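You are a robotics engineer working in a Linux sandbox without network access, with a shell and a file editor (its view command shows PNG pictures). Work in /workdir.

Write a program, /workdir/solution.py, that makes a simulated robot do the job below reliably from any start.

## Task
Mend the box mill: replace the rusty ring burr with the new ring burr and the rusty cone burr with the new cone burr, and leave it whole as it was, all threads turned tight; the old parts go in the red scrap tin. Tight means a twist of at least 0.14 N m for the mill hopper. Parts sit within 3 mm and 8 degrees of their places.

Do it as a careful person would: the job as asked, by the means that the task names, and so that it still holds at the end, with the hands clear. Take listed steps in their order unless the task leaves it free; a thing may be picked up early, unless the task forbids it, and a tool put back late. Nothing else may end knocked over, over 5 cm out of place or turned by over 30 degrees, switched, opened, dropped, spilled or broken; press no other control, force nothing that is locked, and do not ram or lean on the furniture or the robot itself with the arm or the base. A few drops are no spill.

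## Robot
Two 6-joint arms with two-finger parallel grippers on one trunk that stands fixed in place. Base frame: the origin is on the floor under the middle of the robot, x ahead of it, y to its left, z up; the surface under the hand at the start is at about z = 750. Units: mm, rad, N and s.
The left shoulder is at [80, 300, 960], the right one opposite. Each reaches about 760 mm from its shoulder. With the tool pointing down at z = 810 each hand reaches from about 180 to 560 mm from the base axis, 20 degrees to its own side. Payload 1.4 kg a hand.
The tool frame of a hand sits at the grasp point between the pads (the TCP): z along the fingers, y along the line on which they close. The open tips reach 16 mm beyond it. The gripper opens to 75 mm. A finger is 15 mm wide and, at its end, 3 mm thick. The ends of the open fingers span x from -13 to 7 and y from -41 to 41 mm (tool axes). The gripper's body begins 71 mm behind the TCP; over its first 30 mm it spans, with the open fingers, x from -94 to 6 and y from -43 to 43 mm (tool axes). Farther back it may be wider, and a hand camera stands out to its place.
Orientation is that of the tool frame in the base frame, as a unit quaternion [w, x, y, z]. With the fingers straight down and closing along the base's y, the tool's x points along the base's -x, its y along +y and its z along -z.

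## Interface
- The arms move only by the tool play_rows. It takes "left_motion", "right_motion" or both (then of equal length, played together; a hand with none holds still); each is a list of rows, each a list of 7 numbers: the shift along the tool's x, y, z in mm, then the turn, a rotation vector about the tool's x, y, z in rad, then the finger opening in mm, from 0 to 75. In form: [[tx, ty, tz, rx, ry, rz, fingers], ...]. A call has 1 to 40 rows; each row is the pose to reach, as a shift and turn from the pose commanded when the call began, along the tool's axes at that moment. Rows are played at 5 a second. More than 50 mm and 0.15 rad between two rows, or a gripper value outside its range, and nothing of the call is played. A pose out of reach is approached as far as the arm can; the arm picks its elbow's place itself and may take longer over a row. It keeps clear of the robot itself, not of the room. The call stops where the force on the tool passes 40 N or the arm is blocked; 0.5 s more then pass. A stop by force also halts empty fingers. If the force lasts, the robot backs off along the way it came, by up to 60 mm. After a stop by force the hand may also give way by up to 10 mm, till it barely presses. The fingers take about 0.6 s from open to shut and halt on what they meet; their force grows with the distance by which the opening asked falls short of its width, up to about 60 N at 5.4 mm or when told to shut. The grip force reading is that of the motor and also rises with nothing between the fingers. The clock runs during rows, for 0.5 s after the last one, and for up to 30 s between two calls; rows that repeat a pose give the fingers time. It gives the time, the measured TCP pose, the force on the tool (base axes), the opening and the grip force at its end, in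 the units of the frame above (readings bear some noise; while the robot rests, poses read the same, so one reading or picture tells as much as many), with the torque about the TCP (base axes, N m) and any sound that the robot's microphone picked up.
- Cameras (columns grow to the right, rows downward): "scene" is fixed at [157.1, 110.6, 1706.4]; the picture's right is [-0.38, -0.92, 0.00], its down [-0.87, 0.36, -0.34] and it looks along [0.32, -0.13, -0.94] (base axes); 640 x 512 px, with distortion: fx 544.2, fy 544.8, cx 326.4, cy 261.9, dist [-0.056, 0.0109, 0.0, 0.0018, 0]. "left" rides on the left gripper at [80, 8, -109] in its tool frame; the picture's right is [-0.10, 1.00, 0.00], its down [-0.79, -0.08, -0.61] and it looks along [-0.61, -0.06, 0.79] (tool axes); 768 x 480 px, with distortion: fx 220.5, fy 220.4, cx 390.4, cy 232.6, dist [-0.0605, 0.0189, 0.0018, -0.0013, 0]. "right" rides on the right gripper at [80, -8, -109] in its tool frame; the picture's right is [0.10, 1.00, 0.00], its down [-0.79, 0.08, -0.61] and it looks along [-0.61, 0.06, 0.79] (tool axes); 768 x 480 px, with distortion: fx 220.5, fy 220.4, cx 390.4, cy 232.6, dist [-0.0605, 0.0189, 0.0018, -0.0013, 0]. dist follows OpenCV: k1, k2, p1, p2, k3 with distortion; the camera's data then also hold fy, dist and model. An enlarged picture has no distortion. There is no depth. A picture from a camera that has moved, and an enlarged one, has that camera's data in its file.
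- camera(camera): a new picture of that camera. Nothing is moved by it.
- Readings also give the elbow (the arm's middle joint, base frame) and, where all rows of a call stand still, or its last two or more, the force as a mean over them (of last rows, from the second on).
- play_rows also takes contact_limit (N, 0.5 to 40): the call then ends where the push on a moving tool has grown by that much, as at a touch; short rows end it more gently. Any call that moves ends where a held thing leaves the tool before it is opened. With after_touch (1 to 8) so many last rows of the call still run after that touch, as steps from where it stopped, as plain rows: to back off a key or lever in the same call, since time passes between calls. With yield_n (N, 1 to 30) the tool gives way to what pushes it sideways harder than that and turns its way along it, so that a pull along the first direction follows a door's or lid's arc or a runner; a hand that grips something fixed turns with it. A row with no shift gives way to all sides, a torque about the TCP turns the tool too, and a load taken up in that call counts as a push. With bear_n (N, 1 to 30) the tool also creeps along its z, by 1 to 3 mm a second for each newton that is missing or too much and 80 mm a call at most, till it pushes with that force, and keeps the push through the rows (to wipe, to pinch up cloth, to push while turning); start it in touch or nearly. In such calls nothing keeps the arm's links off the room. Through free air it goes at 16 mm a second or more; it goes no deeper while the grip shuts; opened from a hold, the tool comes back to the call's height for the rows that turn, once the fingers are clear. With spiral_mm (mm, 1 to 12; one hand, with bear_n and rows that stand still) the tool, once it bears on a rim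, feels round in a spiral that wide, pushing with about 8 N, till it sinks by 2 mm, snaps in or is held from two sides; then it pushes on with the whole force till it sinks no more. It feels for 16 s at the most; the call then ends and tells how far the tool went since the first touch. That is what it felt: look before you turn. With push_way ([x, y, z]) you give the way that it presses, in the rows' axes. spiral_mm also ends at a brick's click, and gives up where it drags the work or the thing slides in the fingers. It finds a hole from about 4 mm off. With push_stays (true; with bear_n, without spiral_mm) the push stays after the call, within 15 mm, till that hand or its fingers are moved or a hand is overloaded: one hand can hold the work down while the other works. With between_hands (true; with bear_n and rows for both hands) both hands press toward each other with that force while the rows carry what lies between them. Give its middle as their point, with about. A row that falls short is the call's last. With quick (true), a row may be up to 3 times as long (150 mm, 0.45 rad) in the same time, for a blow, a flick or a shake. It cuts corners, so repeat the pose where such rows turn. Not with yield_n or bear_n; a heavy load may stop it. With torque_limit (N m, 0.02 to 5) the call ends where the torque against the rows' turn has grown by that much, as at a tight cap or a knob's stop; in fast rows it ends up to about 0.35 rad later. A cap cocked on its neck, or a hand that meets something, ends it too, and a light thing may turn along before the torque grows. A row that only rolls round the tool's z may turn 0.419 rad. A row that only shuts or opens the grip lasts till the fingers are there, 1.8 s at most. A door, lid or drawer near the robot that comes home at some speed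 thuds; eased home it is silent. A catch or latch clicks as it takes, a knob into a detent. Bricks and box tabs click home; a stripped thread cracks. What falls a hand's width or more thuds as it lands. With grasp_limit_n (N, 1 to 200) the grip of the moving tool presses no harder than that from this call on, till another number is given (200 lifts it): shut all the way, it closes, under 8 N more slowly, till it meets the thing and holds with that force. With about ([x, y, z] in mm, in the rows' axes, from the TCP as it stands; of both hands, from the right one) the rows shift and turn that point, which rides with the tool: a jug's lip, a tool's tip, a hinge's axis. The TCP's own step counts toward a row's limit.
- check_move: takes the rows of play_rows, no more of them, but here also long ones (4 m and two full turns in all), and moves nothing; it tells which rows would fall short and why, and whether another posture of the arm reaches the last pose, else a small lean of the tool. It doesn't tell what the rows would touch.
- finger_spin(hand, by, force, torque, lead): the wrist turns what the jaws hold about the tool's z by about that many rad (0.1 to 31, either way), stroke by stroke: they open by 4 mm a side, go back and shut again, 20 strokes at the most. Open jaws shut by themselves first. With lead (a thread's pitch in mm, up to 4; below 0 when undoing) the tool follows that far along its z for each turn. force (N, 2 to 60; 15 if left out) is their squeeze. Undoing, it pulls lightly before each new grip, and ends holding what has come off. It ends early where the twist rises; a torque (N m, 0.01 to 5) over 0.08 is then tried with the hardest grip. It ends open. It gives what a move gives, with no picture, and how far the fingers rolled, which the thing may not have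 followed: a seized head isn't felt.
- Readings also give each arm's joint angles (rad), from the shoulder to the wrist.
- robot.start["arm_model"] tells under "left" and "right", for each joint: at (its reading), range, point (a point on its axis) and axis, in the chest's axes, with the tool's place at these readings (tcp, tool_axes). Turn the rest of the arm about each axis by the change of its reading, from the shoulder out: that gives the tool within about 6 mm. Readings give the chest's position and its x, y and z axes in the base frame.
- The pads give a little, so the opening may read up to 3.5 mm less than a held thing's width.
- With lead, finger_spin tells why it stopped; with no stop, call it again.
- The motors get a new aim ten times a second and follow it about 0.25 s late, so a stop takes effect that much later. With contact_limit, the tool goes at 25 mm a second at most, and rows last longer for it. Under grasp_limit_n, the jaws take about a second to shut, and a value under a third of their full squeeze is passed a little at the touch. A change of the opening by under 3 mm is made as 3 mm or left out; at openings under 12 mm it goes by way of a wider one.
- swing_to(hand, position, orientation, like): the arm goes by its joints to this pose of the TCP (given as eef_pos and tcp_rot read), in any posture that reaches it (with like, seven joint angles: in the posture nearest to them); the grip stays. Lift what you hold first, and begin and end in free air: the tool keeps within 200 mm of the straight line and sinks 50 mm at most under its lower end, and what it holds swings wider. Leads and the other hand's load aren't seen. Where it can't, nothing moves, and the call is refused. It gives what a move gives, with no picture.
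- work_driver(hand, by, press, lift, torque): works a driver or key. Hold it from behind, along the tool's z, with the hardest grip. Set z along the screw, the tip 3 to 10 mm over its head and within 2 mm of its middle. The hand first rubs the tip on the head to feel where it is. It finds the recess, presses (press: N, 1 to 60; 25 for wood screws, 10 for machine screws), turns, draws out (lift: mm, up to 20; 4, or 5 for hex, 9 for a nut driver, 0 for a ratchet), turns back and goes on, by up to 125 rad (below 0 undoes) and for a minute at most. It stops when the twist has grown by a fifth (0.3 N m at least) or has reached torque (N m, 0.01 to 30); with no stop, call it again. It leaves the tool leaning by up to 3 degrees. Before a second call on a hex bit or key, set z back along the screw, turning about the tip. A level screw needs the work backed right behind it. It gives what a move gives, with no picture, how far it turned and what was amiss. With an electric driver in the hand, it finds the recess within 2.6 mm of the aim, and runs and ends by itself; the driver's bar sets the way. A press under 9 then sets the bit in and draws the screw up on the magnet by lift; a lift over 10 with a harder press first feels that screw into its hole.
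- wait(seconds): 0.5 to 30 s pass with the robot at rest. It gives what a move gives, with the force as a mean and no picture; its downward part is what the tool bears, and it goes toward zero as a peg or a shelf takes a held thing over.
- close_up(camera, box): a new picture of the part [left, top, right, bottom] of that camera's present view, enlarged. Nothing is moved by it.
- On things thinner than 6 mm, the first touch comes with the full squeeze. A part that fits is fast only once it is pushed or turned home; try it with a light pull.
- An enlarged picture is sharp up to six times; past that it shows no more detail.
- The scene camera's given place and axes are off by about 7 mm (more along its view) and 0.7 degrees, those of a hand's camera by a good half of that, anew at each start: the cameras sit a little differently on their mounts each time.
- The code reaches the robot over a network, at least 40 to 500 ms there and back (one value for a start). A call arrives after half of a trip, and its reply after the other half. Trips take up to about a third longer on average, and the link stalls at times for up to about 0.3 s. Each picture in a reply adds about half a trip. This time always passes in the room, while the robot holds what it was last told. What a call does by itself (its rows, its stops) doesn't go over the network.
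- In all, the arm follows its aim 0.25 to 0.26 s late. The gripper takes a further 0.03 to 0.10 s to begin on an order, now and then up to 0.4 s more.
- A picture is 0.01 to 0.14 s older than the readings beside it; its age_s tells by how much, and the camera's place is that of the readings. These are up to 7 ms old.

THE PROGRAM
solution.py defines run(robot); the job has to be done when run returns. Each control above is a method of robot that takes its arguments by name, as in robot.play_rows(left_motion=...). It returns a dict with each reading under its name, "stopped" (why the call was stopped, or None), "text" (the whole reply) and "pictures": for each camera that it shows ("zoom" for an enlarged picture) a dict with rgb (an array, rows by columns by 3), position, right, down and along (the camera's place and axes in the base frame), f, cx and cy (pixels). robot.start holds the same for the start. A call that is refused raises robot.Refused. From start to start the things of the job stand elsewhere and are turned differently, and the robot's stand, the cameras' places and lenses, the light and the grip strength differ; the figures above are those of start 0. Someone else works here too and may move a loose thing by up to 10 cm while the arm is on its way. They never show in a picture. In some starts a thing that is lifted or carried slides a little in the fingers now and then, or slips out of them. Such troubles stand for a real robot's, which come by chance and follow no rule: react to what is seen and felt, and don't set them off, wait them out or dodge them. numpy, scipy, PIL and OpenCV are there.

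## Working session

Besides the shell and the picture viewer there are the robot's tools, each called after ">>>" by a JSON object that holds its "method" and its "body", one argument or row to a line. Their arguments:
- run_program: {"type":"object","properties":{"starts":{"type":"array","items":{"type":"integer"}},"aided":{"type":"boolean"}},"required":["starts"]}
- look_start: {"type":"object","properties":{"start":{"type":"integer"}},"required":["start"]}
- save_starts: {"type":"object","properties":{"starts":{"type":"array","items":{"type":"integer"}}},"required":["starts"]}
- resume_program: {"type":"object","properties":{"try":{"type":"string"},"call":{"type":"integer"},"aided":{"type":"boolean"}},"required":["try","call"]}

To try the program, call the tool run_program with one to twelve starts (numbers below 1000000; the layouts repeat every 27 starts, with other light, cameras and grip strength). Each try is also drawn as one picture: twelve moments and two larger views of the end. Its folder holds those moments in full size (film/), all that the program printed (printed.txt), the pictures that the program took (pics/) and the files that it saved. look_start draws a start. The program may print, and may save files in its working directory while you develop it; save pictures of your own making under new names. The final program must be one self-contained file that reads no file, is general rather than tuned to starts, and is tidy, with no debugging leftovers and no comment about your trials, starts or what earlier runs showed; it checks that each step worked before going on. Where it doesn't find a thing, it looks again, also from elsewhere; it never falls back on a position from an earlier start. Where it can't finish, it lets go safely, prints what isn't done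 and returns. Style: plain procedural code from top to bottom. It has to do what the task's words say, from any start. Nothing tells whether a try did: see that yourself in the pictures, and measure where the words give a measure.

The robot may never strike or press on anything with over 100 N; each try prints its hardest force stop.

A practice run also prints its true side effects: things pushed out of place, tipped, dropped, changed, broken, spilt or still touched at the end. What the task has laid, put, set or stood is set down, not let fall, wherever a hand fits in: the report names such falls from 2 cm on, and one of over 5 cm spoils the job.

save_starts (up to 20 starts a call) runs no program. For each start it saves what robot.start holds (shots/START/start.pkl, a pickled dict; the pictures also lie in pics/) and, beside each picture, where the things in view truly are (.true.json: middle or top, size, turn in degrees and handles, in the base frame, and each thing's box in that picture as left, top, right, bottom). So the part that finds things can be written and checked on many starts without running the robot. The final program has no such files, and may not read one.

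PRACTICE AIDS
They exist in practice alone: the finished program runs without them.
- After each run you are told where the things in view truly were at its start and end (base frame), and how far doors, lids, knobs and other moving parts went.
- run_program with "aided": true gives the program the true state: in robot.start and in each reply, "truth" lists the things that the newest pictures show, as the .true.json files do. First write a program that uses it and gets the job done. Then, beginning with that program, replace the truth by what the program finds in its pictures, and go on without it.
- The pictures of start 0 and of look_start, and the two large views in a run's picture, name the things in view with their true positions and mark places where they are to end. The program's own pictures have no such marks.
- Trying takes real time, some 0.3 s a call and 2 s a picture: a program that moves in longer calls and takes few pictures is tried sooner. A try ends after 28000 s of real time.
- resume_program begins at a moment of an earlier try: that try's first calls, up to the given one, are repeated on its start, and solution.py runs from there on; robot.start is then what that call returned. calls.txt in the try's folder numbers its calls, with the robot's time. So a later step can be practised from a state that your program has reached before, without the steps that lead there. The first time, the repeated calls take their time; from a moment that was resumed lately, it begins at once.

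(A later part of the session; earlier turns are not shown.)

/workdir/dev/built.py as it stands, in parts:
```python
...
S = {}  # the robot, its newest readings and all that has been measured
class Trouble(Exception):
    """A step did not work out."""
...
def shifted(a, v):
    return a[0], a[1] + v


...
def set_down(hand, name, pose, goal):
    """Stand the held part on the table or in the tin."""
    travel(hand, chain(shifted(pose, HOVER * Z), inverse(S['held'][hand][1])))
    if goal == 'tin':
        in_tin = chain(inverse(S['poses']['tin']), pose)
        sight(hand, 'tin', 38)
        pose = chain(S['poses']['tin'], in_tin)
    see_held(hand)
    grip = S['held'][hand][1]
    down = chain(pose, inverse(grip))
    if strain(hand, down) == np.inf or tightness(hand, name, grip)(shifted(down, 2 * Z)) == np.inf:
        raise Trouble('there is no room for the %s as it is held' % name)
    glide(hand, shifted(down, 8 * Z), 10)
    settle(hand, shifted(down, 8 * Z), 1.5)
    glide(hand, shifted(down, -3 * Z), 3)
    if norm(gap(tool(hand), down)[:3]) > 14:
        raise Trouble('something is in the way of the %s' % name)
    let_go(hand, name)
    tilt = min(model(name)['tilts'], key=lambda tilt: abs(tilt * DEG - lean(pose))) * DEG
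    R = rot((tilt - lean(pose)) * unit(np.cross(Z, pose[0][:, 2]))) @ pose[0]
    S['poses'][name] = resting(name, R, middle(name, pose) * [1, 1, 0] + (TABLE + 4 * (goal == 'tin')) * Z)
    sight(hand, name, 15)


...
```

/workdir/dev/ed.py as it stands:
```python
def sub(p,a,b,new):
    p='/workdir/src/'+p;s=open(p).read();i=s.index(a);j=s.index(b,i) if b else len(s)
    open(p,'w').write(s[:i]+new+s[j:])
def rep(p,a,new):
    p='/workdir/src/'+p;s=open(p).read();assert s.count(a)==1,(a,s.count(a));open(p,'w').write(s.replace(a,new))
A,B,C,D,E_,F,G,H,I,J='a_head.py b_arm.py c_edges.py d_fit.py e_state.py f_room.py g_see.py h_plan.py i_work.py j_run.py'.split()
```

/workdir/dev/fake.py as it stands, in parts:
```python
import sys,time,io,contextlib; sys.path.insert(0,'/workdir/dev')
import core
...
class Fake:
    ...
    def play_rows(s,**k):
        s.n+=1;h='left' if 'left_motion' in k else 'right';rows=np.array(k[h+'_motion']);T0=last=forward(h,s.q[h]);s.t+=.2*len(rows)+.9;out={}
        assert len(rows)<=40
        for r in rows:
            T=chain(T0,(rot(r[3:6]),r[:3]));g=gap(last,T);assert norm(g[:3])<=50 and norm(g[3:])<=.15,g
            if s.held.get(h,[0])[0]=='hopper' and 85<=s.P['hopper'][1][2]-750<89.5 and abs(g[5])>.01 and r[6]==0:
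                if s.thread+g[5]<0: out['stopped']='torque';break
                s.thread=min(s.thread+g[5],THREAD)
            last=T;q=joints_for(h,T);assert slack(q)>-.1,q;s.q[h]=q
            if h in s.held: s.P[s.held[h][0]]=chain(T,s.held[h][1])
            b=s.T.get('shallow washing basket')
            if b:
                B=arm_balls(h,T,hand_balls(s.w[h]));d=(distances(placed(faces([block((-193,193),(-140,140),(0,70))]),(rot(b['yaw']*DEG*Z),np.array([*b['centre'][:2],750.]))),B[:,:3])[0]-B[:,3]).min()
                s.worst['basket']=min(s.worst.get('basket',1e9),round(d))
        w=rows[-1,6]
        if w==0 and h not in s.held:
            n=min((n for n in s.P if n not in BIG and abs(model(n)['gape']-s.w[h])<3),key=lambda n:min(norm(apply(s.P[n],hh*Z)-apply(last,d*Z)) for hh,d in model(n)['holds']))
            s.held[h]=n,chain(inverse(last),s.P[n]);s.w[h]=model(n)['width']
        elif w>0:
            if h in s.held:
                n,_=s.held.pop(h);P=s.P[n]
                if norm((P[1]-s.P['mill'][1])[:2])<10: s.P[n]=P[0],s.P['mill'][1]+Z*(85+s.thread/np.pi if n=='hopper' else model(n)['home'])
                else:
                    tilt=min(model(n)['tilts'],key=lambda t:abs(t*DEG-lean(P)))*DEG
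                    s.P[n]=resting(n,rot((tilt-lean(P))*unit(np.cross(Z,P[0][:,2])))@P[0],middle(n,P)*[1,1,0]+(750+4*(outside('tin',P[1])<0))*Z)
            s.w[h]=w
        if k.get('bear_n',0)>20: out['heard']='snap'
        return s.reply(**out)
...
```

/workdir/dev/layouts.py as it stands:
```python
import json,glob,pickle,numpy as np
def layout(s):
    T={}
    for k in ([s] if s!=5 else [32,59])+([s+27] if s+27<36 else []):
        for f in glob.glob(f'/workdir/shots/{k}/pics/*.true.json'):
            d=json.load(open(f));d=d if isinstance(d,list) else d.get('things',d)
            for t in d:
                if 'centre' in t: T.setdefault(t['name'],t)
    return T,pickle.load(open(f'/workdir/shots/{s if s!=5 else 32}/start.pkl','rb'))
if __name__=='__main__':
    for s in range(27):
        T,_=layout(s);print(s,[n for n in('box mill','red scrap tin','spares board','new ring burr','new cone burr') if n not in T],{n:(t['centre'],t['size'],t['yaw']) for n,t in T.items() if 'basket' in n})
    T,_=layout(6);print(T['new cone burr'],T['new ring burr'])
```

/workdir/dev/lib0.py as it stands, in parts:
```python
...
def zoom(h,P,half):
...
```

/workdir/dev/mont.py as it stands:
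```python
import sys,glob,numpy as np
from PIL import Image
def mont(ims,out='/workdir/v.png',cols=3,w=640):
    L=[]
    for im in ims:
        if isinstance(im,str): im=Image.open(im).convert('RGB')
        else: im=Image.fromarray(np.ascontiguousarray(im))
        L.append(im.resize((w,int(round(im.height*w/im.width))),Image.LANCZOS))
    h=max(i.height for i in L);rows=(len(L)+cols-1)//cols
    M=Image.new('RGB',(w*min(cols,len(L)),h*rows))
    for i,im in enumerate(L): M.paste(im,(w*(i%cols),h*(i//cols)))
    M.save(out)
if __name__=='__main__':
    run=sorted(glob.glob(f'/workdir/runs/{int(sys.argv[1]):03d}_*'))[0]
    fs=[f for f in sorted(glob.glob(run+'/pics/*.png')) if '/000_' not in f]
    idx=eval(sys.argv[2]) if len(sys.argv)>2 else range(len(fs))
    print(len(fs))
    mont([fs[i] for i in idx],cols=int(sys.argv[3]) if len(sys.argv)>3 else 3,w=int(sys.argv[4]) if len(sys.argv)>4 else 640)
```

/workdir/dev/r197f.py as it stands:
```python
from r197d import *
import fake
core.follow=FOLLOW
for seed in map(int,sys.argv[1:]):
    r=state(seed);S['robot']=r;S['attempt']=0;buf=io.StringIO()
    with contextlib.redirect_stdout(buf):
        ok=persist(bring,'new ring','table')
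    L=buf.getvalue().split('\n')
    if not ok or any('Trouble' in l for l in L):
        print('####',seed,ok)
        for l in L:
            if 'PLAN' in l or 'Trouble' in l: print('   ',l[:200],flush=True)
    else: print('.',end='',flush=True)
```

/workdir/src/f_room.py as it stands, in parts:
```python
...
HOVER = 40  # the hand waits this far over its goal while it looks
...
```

```bash
cd /workdir; cat > /tmp/e.py <<'EOF'
import sys;sys.path.insert(0,'/workdir/dev')
from ed import *
rep(I,"""        raise Trouble('something is in the way of the %s' % name)
""","""        S['dead ends'].append(shifted(down, HOVER * Z))
        raise Trouble('something is in the way of the %s' % name)
""")
EOF
python3 /tmp/e.py; python3 dev/build.py; cd dev; sed -i "s/last=T;q=joints_for(h,T);/last=T;q=joints_for(h,T)+S['offsets'][h];/; s/if h in s.held: s.P\[s.held\[h\]\[0\]\]=chain(T,s.held\[h\]\[1\])/if h in s.held: s.P[s.held[h][0]]=chain(forward(h,q+S['offsets'][h]),s.held[h][1])/" fake.py
sed -i "s/        w=rows\[-1,6\]/        w=rows[-1,6];last=forward(h,s.q[h]+S['offsets'][h])/" fake.py
(timeout 100 python3 r197f.py $(seq 0 30) > /tmp/a.txt 2>&1 &) ; timeout 100 python3 r197f.py $(seq 100 130) > /tmp/b.txt 2>&1; sleep 2; cat /tmp/a.txt /tmp/b.txt | cut -c1-170 | head -50; echo; grep -c False /tmp/a.txt /tmp/b.txt
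```

```text
unused local leaflet_edges eye
1934 lines; longest 120 ; >130: 0
.#### 1 True
    [0] PLAN new ring right -> table 2.19 slant 69 | from [ 376. -420.  813.] tilt 21 q [1.35 1.15 1.49 0.44] | to [ 357. -143.  778.] tilt 51 q [ 2.72 -0.9   1.4  -0.11]
    Trouble: the right arm finds no clear way
    [1] PLAN new ring right -> table 2.16 slant 69 | from [ 376. -420.  853.] tilt 21 q [1.29 1.26 1.49 0.44] | to [299. -44. 778.] tilt 51 q [ 2.62 -0.77  1.21 -0.29] le
.........................................#### 112 True
    [0] PLAN new ring right -> table 2.36 slant 69 | from [ 376. -420.  813.] tilt 21 q [1.34 1.17 1.42 0.41] | to [ 357. -143.  778.] tilt 51 q [ 2.72 -0.9   1.3  -0.17]
    Trouble: the right arm finds no clear way
    [1] PLAN new ring right -> table 2.42 slant 69 | from [ 376. -420.  853.] tilt 21 q [1.28 1.29 1.42 0.41] | to [298. -24. 778.] tilt 51 q [ 2.61 -0.84  1.33 -0.14] le
.#### 114 True
    [0] PLAN new ring right -> table 2.91 slant 71 | from [ 376. -420.  813.] tilt 21 q [1.35 1.17 1.47 0.4 ] | to [ 357. -143.  778.] tilt 53 q [ 2.72 -0.89  1.21 -0.35]
    Trouble: the right arm finds no clear way
    [1] PLAN new ring right -> table 2.91 slant 71 | from [ 376. -420.  853.] tilt 21 q [1.29 1.29 1.47 0.4 ] | to [298. -44. 778.] tilt 53 q [ 2.66 -0.85  1.2  -0.35] le
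................

/tmp/a.txt:0
/tmp/b.txt:0
```

```bash
cd /workdir/dev; (timeout 150 python3 fake.py q 4 8 12 14 > /tmp/a.txt 2>&1 &) ; timeout 150 python3 fake2.py a b > /tmp/b.txt 2>&1; sleep 5; cat /tmp/a.txt; grep -v PLAN /tmp/b.txt | cut -c1-150; cd ..; python3 -c "
import sys;sys.path.insert(0,'dev')
from mont import mont
from PIL import Image
import numpy as np
mont([np.array(Image.open('runs/047_start%d/film.png'%k).convert('RGB'))[600:1000,70:570] for k in [214]+list(range(222,232))],cols=4,w=500)
"
```

```text
##### 4 calls 286 pics 90 t 507 cpu 27 {'basket': 81} plans 20
##### 8 calls 270 pics 88 t 474 cpu 22 {} plans 18
##### a calls 299 cpu 25 {} ['right', 'left']
   Trouble: the hopper slipped from the fingers
   The mill is mended and the old burrs are in the tin.
##### b calls 354 cpu 36 {'basket': 130} ['left', 'right']
   Trouble: the crank slipped from the fingers
   Trouble: no hand can move the crank
   Trouble: no hand can move the crank
   [116] SHOVE crank left [264.69  93.01 755.26] [0.17 0.98 0.  ] gain 32.43
   PUSHED
   The mill is mended and the old burrs are in the tin.
```

View /workdir/v.png

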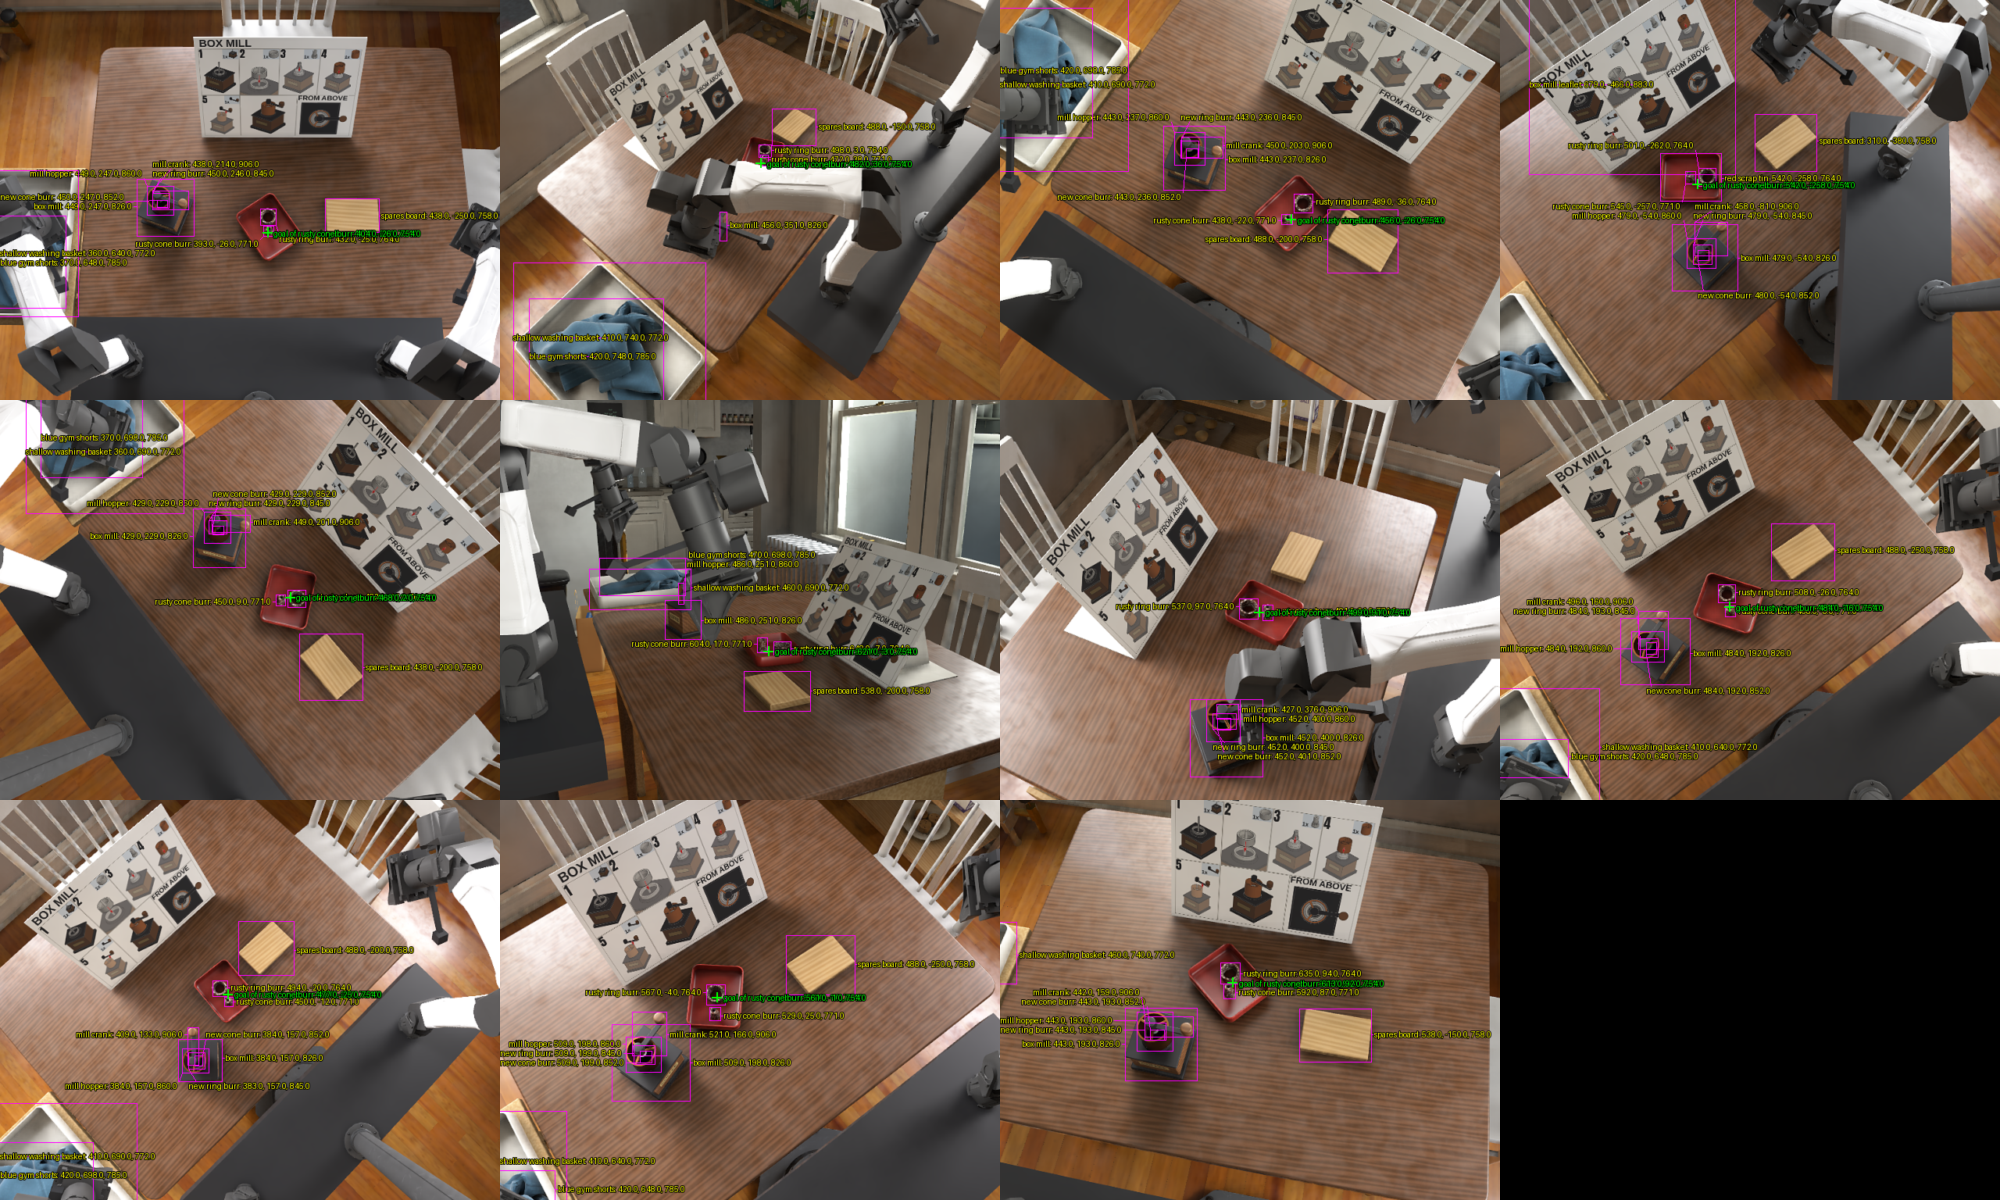

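```bash
cd /workdir; cat /tmp/a.txt; python3 dev/build.py go; awk 'length>120' solution.py; cp solution.py dev/solution_048.py; md5sum solution.py; diff dev/solution_047.py solution.py; python3 -c "
import importlib.util
s=importlib.util.spec_from_file_location('s','/workdir/solution.py');m=importlib.util.module_from_spec(s);s.loader.exec_module(m);print('imports')"; ls runs | grep -E "start(23[2-9]|24[0-9]|251)$"
```

```text
##### 4 calls 286 pics 90 t 507 cpu 27 {'basket': 81} plans 20
##### 8 calls 270 pics 88 t 474 cpu 22 {} plans 18
##### 12 calls 298 pics 94 t 526 cpu 23 {'basket': 107} plans 20
unused local leaflet_edges eye
1934 lines; longest 120 ; >130: 0
19874cdafb252721951b366eafb3d891  solution.py
856a857
>     S['dead ends'].append(goal)
859a861,866
> def shunned(poses):
>     """A cost for those poses of the tool that are much like one to which there was no clear way."""
>     return sum(5 * ((np.linalg.norm(poses[1] - p, axis=-1) < 80) & ((poses[0] * R).sum((-2, -1)) > 2.6))
>                for R, p in S['dead ends'])
> 
> 
872c879
<                 views.append((6 * tip ** 2 + 2 * turn ** 2 + more / 60 + strain(hand, pose), pose))
---
>                 views.append((6 * tip ** 2 + 2 * turn ** 2 + more / 60 + strain(hand, pose) + shunned(pose), pose))
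1290c1297,1298
<     costs = costs + np.maximum(strain(hand, poses), strain(hand, shifted(poses, rise * Z)))
---
>     above = shifted(poses, rise * Z)
>     costs = costs + np.maximum(strain(hand, poses), strain(hand, above)) + shunned(above)
1567a1576
>         S['dead ends'].append(shifted(down, HOVER * Z))
1799a1809
>     S['dead ends'] = []  # the poses to which no clear way was found in the present step
1865c1875
<     S['balks'] = 0
---
>     S['balks'], S['dead ends'] = 0, []
imports
```

>>> {"method": "run_program", "body": {
  "starts": [197,232,233,234,235,236,237,238,239,240,247,251]
}}

```text
start 197: the program ran to its end; ended at 837 s after 578 calls; force stops 0; side effects: none; picture: runs/048_start197/film.png
truly, at the start (base frame, mm): box mill middle [479.0, -53.0, 826.0], turned -128.0 degrees; new ring burr middle [385.0, -405.0, 770.0], turned -141.0 degrees; new cone burr middle [284.0, -429.0, 783.0], turned -98.0 degrees; mill hopper middle [479.0, -53.0, 860.0], turned -128.0 degrees; mill crank middle [458.0, -80.0, 906.0], turned -128.0 degrees; rusty ring burr middle [479.0, -53.0, 845.0], turned -128.0 degrees; rusty cone burr middle [479.0, -53.0, 852.0], turned -128.0 degrees; red scrap tin top [542.0, -258.0, 754.0], turned 6.0 degrees; spares board middle [310.0, -380.0, 758.0], turned -135.0 degrees; red scrap tin middle [542.0, -258.0, 764.0], turned 6.0 degrees; box mill leaflet middle [679.0, -466.0, 883.0], turned -135.0 degrees
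truly, at the end (base frame, mm): box mill middle [479.0, -53.0, 826.0], turned -128.0 degrees; new ring burr middle [480.0, -53.0, 845.0], turned -79.0 degrees; new cone burr middle [480.0, -53.0, 852.0], turned 75.0 degrees; mill hopper middle [479.0, -53.0, 860.0], turned -90.0 degrees; mill crank middle [458.0, -80.0, 906.0], turned -128.0 degrees; rusty ring burr middle [503.0, -262.0, 764.0], turned -161.0 degrees; rusty cone burr middle [546.0, -258.0, 771.0], turned -150.0 degrees; red scrap tin top [542.0, -258.0, 754.0], turned 6.0 degrees; spares board middle [310.0, -380.0, 758.0], turned -135.0 degrees; red scrap tin middle [542.0, -258.0, 764.0], turned 6.0 degrees; box mill leaflet middle [679.0, -466.0, 883.0], turned -135.0 degrees
truly, parts that move: green mailer right front ear turns from 90 (shut) to 0 (open) degrees: -0 at the start, -0 to -0 on the way, -0 at the end; green mailer front wall turns from 90 (shut) to 0 (open) degrees: 0 at the start, 0 to 0 on the way, 0 at the end
Trouble: the new ring slipped from the fingers
Trouble: the new ring slipped from the fingers
The mill is mended and the old burrs are in the tin.

start 232: the program ran to its end; ended at 709 s after 403 calls; force stops 0; side effects: none; picture: runs/048_start232/film.png
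truly, at the start (base frame, mm): box mill middle [454.0, 183.0, 826.0], turned -97.0 degrees; new ring burr middle [445.0, -215.0, 776.0], turned -165.0 degrees; new cone burr middle [411.0, -276.0, 759.0], turned -107.0 degrees; mill hopper middle [454.0, 183.0, 860.0], turned -97.0 degrees; mill crank middle [449.0, 149.0, 906.0], turned -97.0 degrees; rusty cone burr middle [454.0, 183.0, 852.0], turned -97.0 degrees; red scrap tin top [550.0, -51.0, 754.0], turned -48.0 degrees; spares board middle [488.0, -250.0, 758.0], turned -90.0 degrees; red scrap tin middle [550.0, -51.0, 764.0], turned -48.0 degrees; shallow washing basket middle [410.0, 640.0, 772.0], turned 0.0 degrees; blue gym shorts middle [420.0, 648.0, 785.0], its own corners (two of the hem, then the upper outer ends) [[451.0, 691.0, 755.0], [353.0, 671.0, 755.0], [354.0, 709.0, 774.0], [430.0, 758.0, 756.0]], the middle of its top edge [334.0, 646.0, 807.0], 21% lying open
truly, at the end (base frame, mm): box mill middle [454.0, 183.0, 826.0], turned -97.0 degrees; new ring burr middle [453.0, 182.0, 845.0], turned -63.0 degrees; new cone burr middle [454.0, 183.0, 852.0], turned 143.0 degrees; mill hopper middle [454.0, 183.0, 860.0], turned -65.0 degrees; mill crank middle [448.0, 149.0, 906.0], turned -99.0 degrees; rusty ring burr middle [562.0, -61.0, 764.0], turned -107.0 degrees; rusty cone burr middle [526.0, -38.0, 771.0], turned -111.0 degrees; red scrap tin top [550.0, -51.0, 754.0], turned -48.0 degrees; blue gym shorts middle [420.0, 648.0, 785.0], its own corners (two of the hem, then the upper outer ends) [[451.0, 691.0, 755.0], [353.0, 671.0, 755.0], [354.0, 709.0, 774.0], [430.0, 758.0, 756.0]], the middle of its top edge [334.0, 646.0, 807.0], 21% lying open; shallow washing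 basket middle [410.0, 640.0, 772.0], turned 0.0 degrees; spares board middle [488.0, -250.0, 758.0], turned -90.0 degrees
The mill is mended and the old burrs are in the tin.

start 233: the program ran to its end; ended at 755 s after 408 calls; force stops 0; side effects: none; picture: runs/048_start233/film.png
truly, at the start (base frame, mm): box mill middle [496.0, 222.0, 826.0], turned -135.0 degrees; new ring burr middle [516.0, -121.0, 771.0], turned -39.0 degrees; new cone burr middle [507.0, -269.0, 783.0], turned 71.0 degrees; mill hopper middle [496.0, 222.0, 860.0], turned -135.0 degrees; mill crank middle [472.0, 197.0, 906.0], turned -135.0 degrees; rusty cone burr middle [496.0, 222.0, 852.0], turned -135.0 degrees; red scrap tin top [499.0, 17.0, 754.0], turned 19.0 degrees; spares board middle [538.0, -200.0, 758.0], turned -90.0 degrees; red scrap tin middle [499.0, 17.0, 764.0], turned 19.0 degrees; shallow washing basket middle [460.0, 690.0, 772.0], turned 0.0 degrees; blue gym shorts middle [470.0, 698.0, 785.0], its own corners (two of the hem, then the upper outer ends) [[501.0, 741.0, 755.0], [403.0, 721.0, 755.0], [404.0, 759.0, 774.0], [480.0, 808.0, 756.0]], the middle of its top edge [384.0, 696.0, 807.0], 21% lying open
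truly, at the end (base frame, mm): box mill middle [497.0, 223.0, 826.0], turned -136.0 degrees; new ring burr middle [497.0, 222.0, 845.0], turned -43.0 degrees; new cone burr middle [496.0, 222.0, 852.0], turned 157.0 degrees; mill hopper middle [497.0, 223.0, 860.0], turned -98.0 degrees; mill crank middle [472.0, 199.0, 906.0], turned -136.0 degrees; rusty ring burr middle [532.0, 36.0, 764.0], turned -142.0 degrees; rusty cone burr middle [489.0, 21.0, 771.0], turned -171.0 degrees; red scrap tin top [499.0, 17.0, 754.0], turned 19.0 degrees; blue gym shorts middle [470.0, 698.0, 785.0], its own corners (two of the hem, then the upper outer ends) [[501.0, 741.0, 755.0], [403.0, 721.0, 755.0], [404.0, 759.0, 774.0], [480.0, 808.0, 756.0]], the middle of its top edge [384.0, 696.0, 807.0], 21% lying open; shallow washing basket middle [460.0, 690.0, 772.0], turned 0.0 degrees; spares board middle [538.0, -200.0, 758.0], turned -90.0 degrees
The mill is mended and the old burrs are in the tin.

start 234: the program ran to its end; ended at 689 s after 388 calls; force stops 0; side effects: none; picture: runs/048_start234/film.png
truly, at the start (base frame, mm): box mill middle [403.0, 236.0, 826.0], turned -117.0 degrees; new ring burr middle [508.0, -148.0, 776.0], turned 130.0 degrees; new cone burr middle [417.0, -107.0, 759.0], turned -112.0 degrees; mill hopper middle [403.0, 236.0, 860.0], turned -117.0 degrees; mill crank middle [388.0, 205.0, 906.0], turned -117.0 degrees; rusty ring burr middle [403.0, 236.0, 845.0], turned -117.0 degrees; rusty cone burr middle [403.0, 236.0, 852.0], turned -117.0 degrees; red scrap tin top [468.0, 44.0, 754.0], turned -180.0 degrees; spares board middle [488.0, -150.0, 758.0], turned -90.0 degrees; red scrap tin middle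 [468.0, 44.0, 764.0], turned -180.0 degrees
truly, at the end (base frame, mm): box mill middle [403.0, 236.0, 826.0], turned -117.0 degrees; new ring burr middle [404.0, 237.0, 845.0], turned -96.0 degrees; new cone burr middle [404.0, 236.0, 852.0], turned -10.0 degrees; mill hopper middle [403.0, 236.0, 860.0], turned -73.0 degrees; mill crank middle [387.0, 206.0, 906.0], turned -117.0 degrees; rusty ring burr middle [503.0, 54.0, 764.0], turned -121.0 degrees; rusty cone burr middle [459.0, 42.0, 771.0], turned -140.0 degrees; red scrap tin top [468.0, 44.0, 754.0], turned -180.0 degrees; blue gym shorts middle [420.0, 748.0, 785.0], its own corners (two of the hem, then the upper outer ends) [[451.0, 791.0, 755.0], [353.0, 771.0, 755.0], [354.0, 809.0, 774.0], [430.0, 858.0, 756.0]], the middle of its top edge [334.0, 746.0, 807.0], 21% lying open; shallow washing basket middle [410.0, 740.0, 772.0], turned 0.0 degrees; spares board middle [488.0, -150.0, 758.0], turned -90.0 degrees
The mill is mended and the old burrs are in the tin.

start 235: the program ran to its end; ended at 757 s after 427 calls; force stops 0; side effects: none; picture: runs/048_start235/film.png
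truly, at the start (base frame, mm): box mill middle [478.0, 259.0, 826.0], turned -127.0 degrees; new ring burr middle [539.0, -190.0, 770.0], turned 174.0 degrees; new cone burr middle [453.0, -290.0, 783.0], turned -51.0 degrees; mill hopper middle [478.0, 259.0, 860.0], turned -127.0 degrees; mill crank middle [457.0, 231.0, 906.0], turned -127.0 degrees; rusty ring burr middle [478.0, 259.0, 845.0], turned -127.0 degrees; rusty cone burr middle [478.0, 259.0, 852.0], turned -127.0 degrees; red scrap tin top [467.0, -70.0, 754.0], turned 81.0 degrees; spares board middle [488.0, -250.0, 758.0], turned -90.0 degrees; blue gym shorts middle [420.0, 648.0, 785.0], its own corners (two of the hem, then the upper outer ends) [[451.0, 691.0, 755.0], [353.0, 671.0, 755.0], [354.0, 709.0, 774.0], [430.0, 758.0, 756.0]], the middle of its top edge [334.0, 646.0, 807.0], 21% lying open; shallow washing basket middle [410.0, 640.0, 772.0], turned 0.0 degrees; red scrap tin middle [467.0, -70.0, 764.0], turned 81.0 degrees
truly, at the end (base frame, mm): box mill middle [477.0, 259.0, 826.0], turned -127.0 degrees; new ring burr middle [477.0, 258.0, 845.0], turned -131.0 degrees; new cone burr middle [478.0, 258.0, 852.0], turned 60.0 degrees; mill hopper middle [477.0, 259.0, 860.0], turned -111.0 degrees; mill crank middle [456.0, 231.0, 906.0], turned -128.0 degrees; rusty ring burr middle [479.0, -83.0, 764.0], turned -150.0 degrees; rusty cone burr middle [457.0, -45.0, 771.0], turned -156.0 degrees; red scrap tin top [467.0, -70.0, 754.0], turned 81.0 degrees; blue gym shorts middle [420.0, 648.0, 785.0], its own corners (two of the hem, then the upper outer ends) [[451.0, 691.0, 755.0], [353.0, 671.0, 755.0], [354.0, 709.0, 774.0], [430.0, 758.0, 756.0]], the middle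 of its top edge [334.0, 646.0, 807.0], 21% lying open; shallow washing basket middle [410.0, 640.0, 772.0], turned 0.0 degrees; spares board middle [488.0, -250.0, 758.0], turned -90.0 degrees
Trouble: the new ring slipped from the fingers
Trouble: the hopper is not where it was
The mill is mended and the old burrs are in the tin.

start 236: the program ran to its end; ended at 899 s after 381 calls; force stops 0; side effects: none; picture: runs/048_start236/film.png
truly, at the start (base frame, mm): box mill middle [491.0, 297.0, 826.0], turned -81.0 degrees; new ring burr middle [461.0, -110.0, 776.0], turned -15.0 degrees; new cone burr middle [565.0, -94.0, 759.0], turned -70.0 degrees; mill hopper middle [491.0, 297.0, 860.0], turned -81.0 degrees; mill crank middle [496.0, 263.0, 906.0], turned -81.0 degrees; rusty ring burr middle [491.0, 297.0, 845.0], turned -81.0 degrees; rusty cone burr middle [491.0, 297.0, 852.0], turned -81.0 degrees; red scrap tin top [475.0, 41.0, 754.0], turned -131.0 degrees; spares board middle [488.0, -150.0, 758.0], turned -90.0 degrees; shallow washing basket middle [410.0, 740.0, 772.0], turned 0.0 degrees; blue gym shorts middle [420.0, 748.0, 785.0], its own corners (two of the hem, then the upper outer ends) [[451.0, 791.0, 755.0], [353.0, 771.0, 755.0], [354.0, 809.0, 774.0], [430.0, 858.0, 756.0]], the middle of its top edge [334.0, 746.0, 807.0], 21% lying open; red scrap tin middle [475.0, 41.0, 764.0], turned -131.0 degrees
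truly, at the end (base frame, mm): box mill middle [491.0, 297.0, 826.0], turned -81.0 degrees; new ring burr middle [356.0, 113.0, 760.0], turned -22.0 degrees; new cone burr middle [381.0, 0.0, 759.0], turned 155.0 degrees; mill hopper middle [491.0, 297.0, 860.0], turned -81.0 degrees; mill crank middle [496.0, 263.0, 906.0], turned -81.0 degrees; red scrap tin top [475.0, 41.0, 754.0], turned -131.0 degrees; blue gym shorts middle [420.0, 748.0, 785.0], its own corners (two of the hem, then the upper outer ends) [[451.0, 791.0, 755.0], [353.0, 771.0, 755.0], [354.0, 809.0, 774.0], [430.0, 858.0, 756.0]], the middle of its top edge [334.0, 746.0, 807.0], 21% lying open; shallow washing basket middle [410.0, 740.0, 772.0], turned 0.0 degrees; spares board middle [488.0, -150.0, 758.0], turned -90.0 degrees
Trouble: the new cone slipped from the fingers
Trouble: the new cone slipped from the fingers
Trouble: the new cone is not where it was
Trouble: the new cone is not where it was
Trouble: the new cone is not where it was
Trouble: the new cone is not where it was
Trouble: the new cone is not where it was
Trouble: the new cone is not where it was
Not done: set the new cone burr ready; take the crank off; take the hopper off; put the rusty cone burr in the tin; put the rusty ring burr in the tin; fit the new ring burr; fit the new cone burr; screw the hopper on tight; push the crank on

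start 237: the program ran to its end; ended at 716 s after 404 calls; force stops 0; side effects: none; picture: runs/048_start237/film.png
truly, at the start (base frame, mm): box mill middle [463.0, 177.0, 826.0], turned -62.0 degrees; new ring burr middle [439.0, -262.0, 770.0], turned -136.0 degrees; new cone burr middle [523.0, -227.0, 783.0], turned 104.0 degrees; mill hopper middle [463.0, 177.0, 860.0], turned -62.0 degrees; mill crank middle [480.0, 147.0, 906.0], turned -62.0 degrees; rusty ring burr middle [463.0, 177.0, 845.0], turned -62.0 degrees; rusty cone burr middle [463.0, 177.0, 852.0], turned -62.0 degrees; red scrap tin top [538.0, -17.0, 754.0], turned -2.0 degrees; spares board middle [488.0, -200.0, 758.0], turned -90.0 degrees; red scrap tin middle [538.0, -17.0, 764.0], turned -2.0 degrees; shallow washing basket middle [410.0, 690.0, 772.0], turned 0.0 degrees; blue gym shorts middle [420.0, 698.0, 785.0], its own corners (two of the hem, then the upper outer ends) [[451.0, 741.0, 755.0], [353.0, 721.0, 755.0], [354.0, 759.0, 774.0], [430.0, 808.0, 756.0]], the middle of its top edge [334.0, 696.0, 807.0], 21% lying open
truly, at the end (base frame, mm): box mill middle [463.0, 178.0, 826.0], turned -62.0 degrees; new ring burr middle [463.0, 178.0, 845.0], turned -52.0 degrees; new cone burr middle [463.0, 178.0, 852.0], turned -159.0 degrees; mill hopper middle [463.0, 178.0, 860.0], turned -29.0 degrees; mill crank middle [479.0, 147.0, 906.0], turned -62.0 degrees; rusty ring burr middle [566.0, -8.0, 764.0], turned -70.0 degrees; rusty cone burr middle [523.0, -8.0, 771.0], turned -69.0 degrees; red scrap tin top [538.0, -17.0, 754.0], turned -2.0 degrees; blue gym shorts middle [420.0, 698.0, 785.0], its own corners (two of the hem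, then the upper outer ends) [[451.0, 741.0, 755.0], [353.0, 721.0, 755.0], [354.0, 759.0, 774.0], [430.0, 808.0, 756.0]], the middle of its top edge [334.0, 696.0, 807.0], 21% lying open; shallow washing basket middle [410.0, 690.0, 772.0], turned 0.0 degrees; spares board middle [488.0, -200.0, 758.0], turned -90.0 degrees
The mill is mended and the old burrs are in the tin.

start 238: the program ran to its end; ended at 914 s after 473 calls; force stops 0; side effects: none; picture: runs/048_start238/film.png
truly, at the start (base frame, mm): box mill middle [495.0, 255.0, 826.0], turned -114.0 degrees; new ring burr middle [440.0, -342.0, 770.0], turned 180.0 degrees; new cone burr middle [453.0, -266.0, 783.0], turned 92.0 degrees; mill hopper middle [495.0, 255.0, 860.0], turned -114.0 degrees; mill crank middle [481.0, 223.0, 906.0], turned -114.0 degrees; rusty cone burr middle [495.0, 255.0, 852.0], turned -114.0 degrees; red scrap tin top [402.0, 8.0, 754.0], turned -126.0 degrees; spares board middle [438.0, -250.0, 758.0], turned -90.0 degrees; red scrap tin middle [402.0, 8.0, 764.0], turned -126.0 degrees; blue gym shorts middle [370.0, 648.0, 785.0], its own corners (two of the hem, then the upper outer ends) [[401.0, 691.0, 755.0], [303.0, 671.0, 755.0], [304.0, 709.0, 774.0], [380.0, 758.0, 756.0]], the middle of its top edge [284.0, 646.0, 807.0], 21% lying open; shallow washing basket middle [360.0, 640.0, 772.0], turned 0.0 degrees
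truly, at the end (base frame, mm): box mill middle [495.0, 256.0, 826.0], turned -114.0 degrees; new ring burr middle [496.0, 256.0, 845.0], turned -31.0 degrees; new cone burr middle [495.0, 255.0, 852.0], turned -127.0 degrees; mill hopper middle [495.0, 256.0, 860.0], turned -172.0 degrees; mill crank middle [481.0, 224.0, 906.0], turned -115.0 degrees; rusty ring burr middle [385.0, -33.0, 764.0], turned 131.0 degrees; rusty cone burr middle [403.0, 7.0, 771.0], turned -151.0 degrees; red scrap tin top [402.0, 8.0, 754.0], turned -126.0 degrees; blue gym shorts middle [370.0, 648.0, 785.0], its own corners (two of the hem, then the upper outer ends) [[401.0, 691.0, 755.0], [303.0, 671.0, 755.0], [304.0, 709.0, 774.0], [380.0, 758.0, 756.0]], the middle of its top edge [284.0, 646.0, 807.0], 21% lying open; shallow washing basket middle [360.0, 640.0, 772.0], turned 0.0 degrees; spares board middle [438.0, -250.0, 758.0], turned -90.0 degrees
Trouble: the new ring is not where it was
Trouble: the hopper is not where it was
The mill is mended and the old burrs are in the tin.

start 239: the program ran to its end; ended at 639 s after 422 calls; force stops 0; side effects: none; picture: runs/048_start239/film.png
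truly, at the start (base frame, mm): box mill middle [460.0, 259.0, 826.0], turned -55.0 degrees; new ring burr middle [509.0, -120.0, 776.0], turned -57.0 degrees; new cone burr middle [600.0, -211.0, 759.0], turned 161.0 degrees; mill hopper middle [460.0, 259.0, 860.0], turned -55.0 degrees; mill crank middle [480.0, 231.0, 906.0], turned -55.0 degrees; rusty ring burr middle [460.0, 259.0, 845.0], turned -55.0 degrees; rusty cone burr middle [460.0, 259.0, 852.0], turned -55.0 degrees; red scrap tin top [621.0, 61.0, 754.0], turned 180.0 degrees; spares board middle [538.0, -100.0, 758.0], turned -90.0 degrees; shallow washing basket middle [460.0, 790.0, 772.0], turned 0.0 degrees; blue gym shorts middle [470.0, 798.0, 785.0], its own corners (two of the hem, then the upper outer ends) [[501.0, 841.0, 755.0], [403.0, 821.0, 755.0], [404.0, 859.0, 774.0], [480.0, 908.0, 756.0]], the middle of its top edge [384.0, 796.0, 807.0], 21% lying open; red scrap tin middle [621.0, 61.0, 764.0], turned 180.0 degrees
truly, at the end (base frame, mm): box mill middle [460.0, 259.0, 826.0], turned -56.0 degrees; new ring burr middle [459.0, 260.0, 845.0], turned 37.0 degrees; new cone burr middle [460.0, 259.0, 852.0], turned 89.0 degrees; mill hopper middle [460.0, 259.0, 860.0], turned -17.0 degrees; mill crank middle [479.0, 230.0, 906.0], turned -56.0 degrees; rusty ring burr middle [640.0, 58.0, 764.0], turned -61.0 degrees; rusty cone burr middle [584.0, 68.0, 771.0], turned -50.0 degrees; red scrap tin top [621.0, 61.0, 754.0], turned 180.0 degrees
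The mill is mended and the old burrs are in the tin.

start 240: the program ran to its end; ended at 806 s after 442 calls; force stops 0; side effects: none; picture: runs/048_start240/film.png
truly, at the start (base frame, mm): box mill middle [518.0, 244.0, 826.0], turned -68.0 degrees; new ring burr middle [517.0, -137.0, 776.0], turned 54.0 degrees; new cone burr middle [540.0, -248.0, 783.0], turned -136.0 degrees; mill hopper middle [518.0, 244.0, 860.0], turned -68.0 degrees; mill crank middle [531.0, 212.0, 906.0], turned -68.0 degrees; rusty ring burr middle [518.0, 244.0, 845.0], turned -68.0 degrees; rusty cone burr middle [518.0, 244.0, 852.0], turned -68.0 degrees; red scrap tin top [618.0, 27.0, 754.0], turned -81.0 degrees; spares board middle [538.0, -200.0, 758.0], turned -90.0 degrees; red scrap tin middle [618.0, 27.0, 764.0], turned -81.0 degrees; shallow washing basket middle [460.0, 690.0, 772.0], turned 0.0 degrees; blue gym shorts middle [470.0, 698.0, 785.0], its own corners (two of the hem, then the upper outer ends) [[501.0, 741.0, 755.0], [403.0, 721.0, 755.0], [404.0, 759.0, 774.0], [480.0, 808.0, 756.0]], the middle of its top edge [384.0, 696.0, 807.0], 21% lying open
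truly, at the end (base frame, mm): box mill middle [518.0, 244.0, 826.0], turned -68.0 degrees; new ring burr middle [518.0, 245.0, 845.0], turned 97.0 degrees; new cone burr middle [519.0, 244.0, 852.0], turned -57.0 degrees; mill hopper middle [518.0, 244.0, 860.0], turned -38.0 degrees; mill crank middle [530.0, 212.0, 906.0], turned -69.0 degrees; rusty ring burr middle [649.0, 15.0, 764.0], turned -61.0 degrees; rusty cone burr middle [607.0, 32.0, 771.0], turned -63.0 degrees; red scrap tin top [618.0, 27.0, 754.0], turned -81.0 degrees; blue gym shorts middle [470.0, 698.0, 785.0], its own corners (two of the hem, then the upper outer ends) [[501.0, 741.0, 755.0], [403.0, 721.0, 755.0], [404.0, 759.0, 774.0], [480.0, 808.0, 756.0]], the middle of its top edge [384.0, 696.0, 807.0], 21% lying open; shallow washing basket middle [460.0, 690.0, 772.0], turned 0.0 degrees; spares board middle [538.0, -200.0, 758.0], turned -90.0 degrees
Trouble: the new ring slipped from the fingers
Trouble: the new ring slipped from the fingers
The mill is mended and the old burrs are in the tin.

start 247: the program ran to its end; ended at 795 s after 455 calls; force stops 0; side effects: none; picture: runs/048_start247/film.png
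truly, at the start (base frame, mm): box mill middle [416.0, -60.0, 826.0], turned -176.0 degrees; new ring burr middle [218.0, -479.0, 771.0], turned -102.0 degrees; mill hopper middle [416.0, -60.0, 860.0], turned -176.0 degrees; mill crank middle [381.0, -62.0, 906.0], turned -176.0 degrees; rusty ring burr middle [416.0, -60.0, 845.0], turned -176.0 degrees; rusty cone burr middle [416.0, -60.0, 852.0], turned -176.0 degrees; red scrap tin top [303.0, -266.0, 754.0], turned -166.0 degrees; red scrap tin middle [303.0, -266.0, 764.0], turned -166.0 degrees; box mill leaflet middle [537.0, -537.0, 883.0], turned -135.0 degrees; spares board middle [168.0, -451.0, 758.0], turned -135.0 degrees; shallow washing basket middle [742.0, 233.0, 772.0], turned -45.0 degrees; blue gym shorts middle [755.0, 232.0, 785.0], its own corners (two of the hem, then the upper outer ends) [[808.0, 240.0, 755.0], [724.0, 295.0, 755.0], [752.0, 322.0, 774.0], [840.0, 303.0, 756.0]], the middle of its top edge [693.0, 292.0, 807.0], 21% lying open
truly, at the end (base frame, mm): box mill middle [415.0, -59.0, 826.0], turned -176.0 degrees; new ring burr middle [414.0, -58.0, 845.0], turned 3.0 degrees; new cone burr middle [415.0, -59.0, 852.0], turned -115.0 degrees; mill hopper middle [415.0, -59.0, 860.0], turned -161.0 degrees; mill crank middle [381.0, -62.0, 906.0], turned -176.0 degrees; rusty ring burr middle [270.0, -266.0, 764.0], turned 159.0 degrees; rusty cone burr middle [316.0, -265.0, 771.0], turned 167.0 degrees; red scrap tin top [303.0, -266.0, 754.0], turned -166.0 degrees; box mill leaflet middle [537.0, -537.0, 883.0], turned -135.0 degrees; spares board middle [168.0, -451.0, 758.0], turned -135.0 degrees; red scrap tin middle [303.0, -266.0, 764.0], turned -166.0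 degrees
Trouble: the new cone lies otherwise than it seemed
The mill is mended and the old burrs are in the tin.

start 251: the program ran to its end; ended at 721 s after 527 calls; force stops 0; side effects: none; picture: runs/048_start251/film.png
truly, at the start (base frame, mm): box mill middle [479.0, -53.0, 826.0], turned -128.0 degrees; new ring burr middle [385.0, -405.0, 770.0], turned -141.0 degrees; new cone burr middle [284.0, -429.0, 783.0], turned -98.0 degrees; mill hopper middle [479.0, -53.0, 860.0], turned -128.0 degrees; mill crank middle [458.0, -80.0, 906.0], turned -128.0 degrees; rusty ring burr middle [479.0, -53.0, 845.0], turned -128.0 degrees; rusty cone burr middle [479.0, -53.0, 852.0], turned -128.0 degrees; red scrap tin top [542.0, -258.0, 754.0], turned 6.0 degrees; spares board middle [310.0, -380.0, 758.0], turned -135.0 degrees; red scrap tin middle [542.0, -258.0, 764.0], turned 6.0 degrees; box mill leaflet middle [679.0, -466.0, 883.0], turned -135.0 degrees
truly, at the end (base frame, mm): box mill middle [480.0, -57.0, 826.0], turned -131.0 degrees; new ring burr middle [480.0, -56.0, 845.0], turned -67.0 degrees; new cone burr middle [480.0, -57.0, 852.0], turned -149.0 degrees; mill hopper middle [480.0, -57.0, 860.0], turned -102.0 degrees; mill crank middle [457.0, -83.0, 906.0], turned -131.0 degrees; rusty ring burr middle [502.0, -261.0, 764.0], turned -161.0 degrees; rusty cone burr middle [546.0, -259.0, 771.0], turned -158.0 degrees; red scrap tin top [542.0, -258.0, 754.0], turned 6.0 degrees; spares board middle [310.0, -380.0, 758.0], turned -135.0 degrees; red scrap tin middle [542.0, -258.0, 764.0], turned 6.0 degrees; box mill leaflet middle [679.0, -466.0, 883.0], turned -135.0 degrees
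truly, parts that move: green mailer right front ear turns from 90 (shut) to 0 (open) degrees: -0 at the start, -0 to -0 on the way, -0 at the end; green mailer front wall turns from 90 (shut) to 0 (open) degrees: 0 at the start, 0 to 0 on the way, 0 at the end
Trouble: the tin is not where it was
The mill is mended and the old burrs are in the tin.
```

```bash
cd /workdir; python3 -c "
import sys;sys.path.insert(0,'dev')
from mont import mont
import glob
fs=[f for f in sorted(glob.glob('runs/048_start236/pics/*zoom.png'))]
print(len(fs),[f[-12:-9] for f in fs[-48:]])
mont(fs[-48:],cols=8,w=250)
"; awk '{printf "%s:%s:%s ",$1,$2,substr($4,1,2)}' runs/048_start236/calls.txt | tail -c 2400
```

```text
159 ['312', '314', '317', '319', '322', '324', '326', '328', '330', '332', '339', '342', '345', '347', '349', '351', '354', '355', '357', '358', '360', '361', '365', '368', '372', '374', '376', '378', '381', '384', '385', '387', '388', '390', '391', '395', '398', '402', '404', '406', '408', '411', '413', '414', '416', '417', '423', '425']
44.1:cl 198:449.6:pl 199:454.4:pl 200:454.7:cl 201:459.1:pl 202:459.4:cl 203:460.9:wa 204:461.2:cl 205:462.8:wa 206:463.1:cl 207:464.6:wa 208:467.6:pl 209:467.9:cl 210:490.2:pl 211:490.6:cl 212:491.2:cl 213:491.9:cl 214:492.4:cl 215:502.9:pl 216:508.4:pl 217:511.1:pl 218:511.4:cl 219:513.4:pl 220:513.8:cl 221:515.7:pl 222:521.1:pl 223:522.3:pl 224:522.7:cl 225:528.0:pl 226:532.5:pl 227:532.8:cl 228:537.2:pl 229:537.5:cl 230:539.1:wa 231:539.4:cl 232:540.9:wa 233:541.2:cl 234:542.8:wa 235:545.7:pl 236:546.0:cl 237:547.5:wa 238:547.8:cl 239:549.3:wa 240:549.7:cl 241:551.2:wa 242:577.8:pl 243:578.1:cl 244:579.7:wa 245:580.0:cl 246:581.5:wa 247:581.8:cl 248:583.4:wa 249:583.8:cl 250:585.3:wa 251:585.6:cl 252:587.1:wa 253:587.5:cl 254:589.0:wa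 255:591.1:pl 256:591.4:cl 257:593.0:wa 258:593.3:cl 259:594.8:wa 260:595.2:cl 261:596.7:wa 262:597.1:cl 263:598.6:wa 264:598.9:cl 265:600.5:wa 266:600.8:cl 267:602.3:wa 268:604.5:pl 269:604.8:cl 270:606.3:wa 271:606.6:cl 272:608.1:wa 273:608.5:cl 274:610.0:wa 275:610.4:cl 276:611.9:wa 277:612.2:cl 278:613.8:wa 279:614.1:cl 280:615.6:wa 281:617.8:pl 282:618.1:cl 283:619.6:wa 284:620.0:cl 285:621.5:wa 286:621.8:cl 287:623.3:wa 288:623.7:cl 289:625.4:wa 290:625.8:cl 291:627.3:wa 292:627.6:cl 293:629.1:wa 294:640.0:pl 295:641.1:pl 296:646.6:pl 297:649.2:pl 298:649.5:cl 299:651.5:pl 300:655.0:pl 301:655.4:cl 302:660.9:pl 303:665.8:pl 304:666.1:cl 305:670.4:pl 306:670.8:cl 307:672.3:wa 308:672.6:cl 309:675.8:pl 310:676.1:cl 311:699.5:pl 312:699.8:cl 313:700.4:cl 314:702.4:pl 315:702.8:cl 316:703.3:cl 317:705.3:pl 318:705.6:cl 319:706.2:cl 320:717.5:pl 321:723.1:pl 322:725.8:pl 323:726.1:cl 324:728.1:pl 325:732.8:pl 326:733.2:cl 327:738.4:pl 328:743.0:pl 329:743.4:cl 330:747.7:pl 331:748.0:cl 332:749.6:wa 333:750.0:cl 334:751.5:wa 335:751.8:cl 336:753.4:wa 337:756.3:pl 338:756.6:cl 339:781.3:pl 340:781.6:cl 341:782.2:cl 342:784.2:pl 343:784.5:cl 344:785.1:cl 345:787.0:pl 346:787.4:cl 347:788.0:cl 348:799.7:pl 349:805.5:pl 350:808.1:pl 351:808.4:cl 352:810.3:pl 353:814.9:pl 354:815.3:cl 355:820.4:pl 356:825.1:pl 357:825.4:cl 358:829.8:pl 359:830.1:cl 360:831.6:wa 361:832.0:cl 362:833.5:wa 363:833.8:cl 364:835.3:wa 365:838.3:pl 366:838.6:cl 367:862.9:pl 368:863.2:cl 369:863.8:cl 370:866.4:pl 371:866.8:cl 372:867.4:cl 373:878.5:pl 374:880.0:pl 375:885.5:pl 376:888.1:pl 377:888.5:cl 378:890.4:pl 379:890.7:cl 380:896.3:pl 381:899.0:pl 
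```

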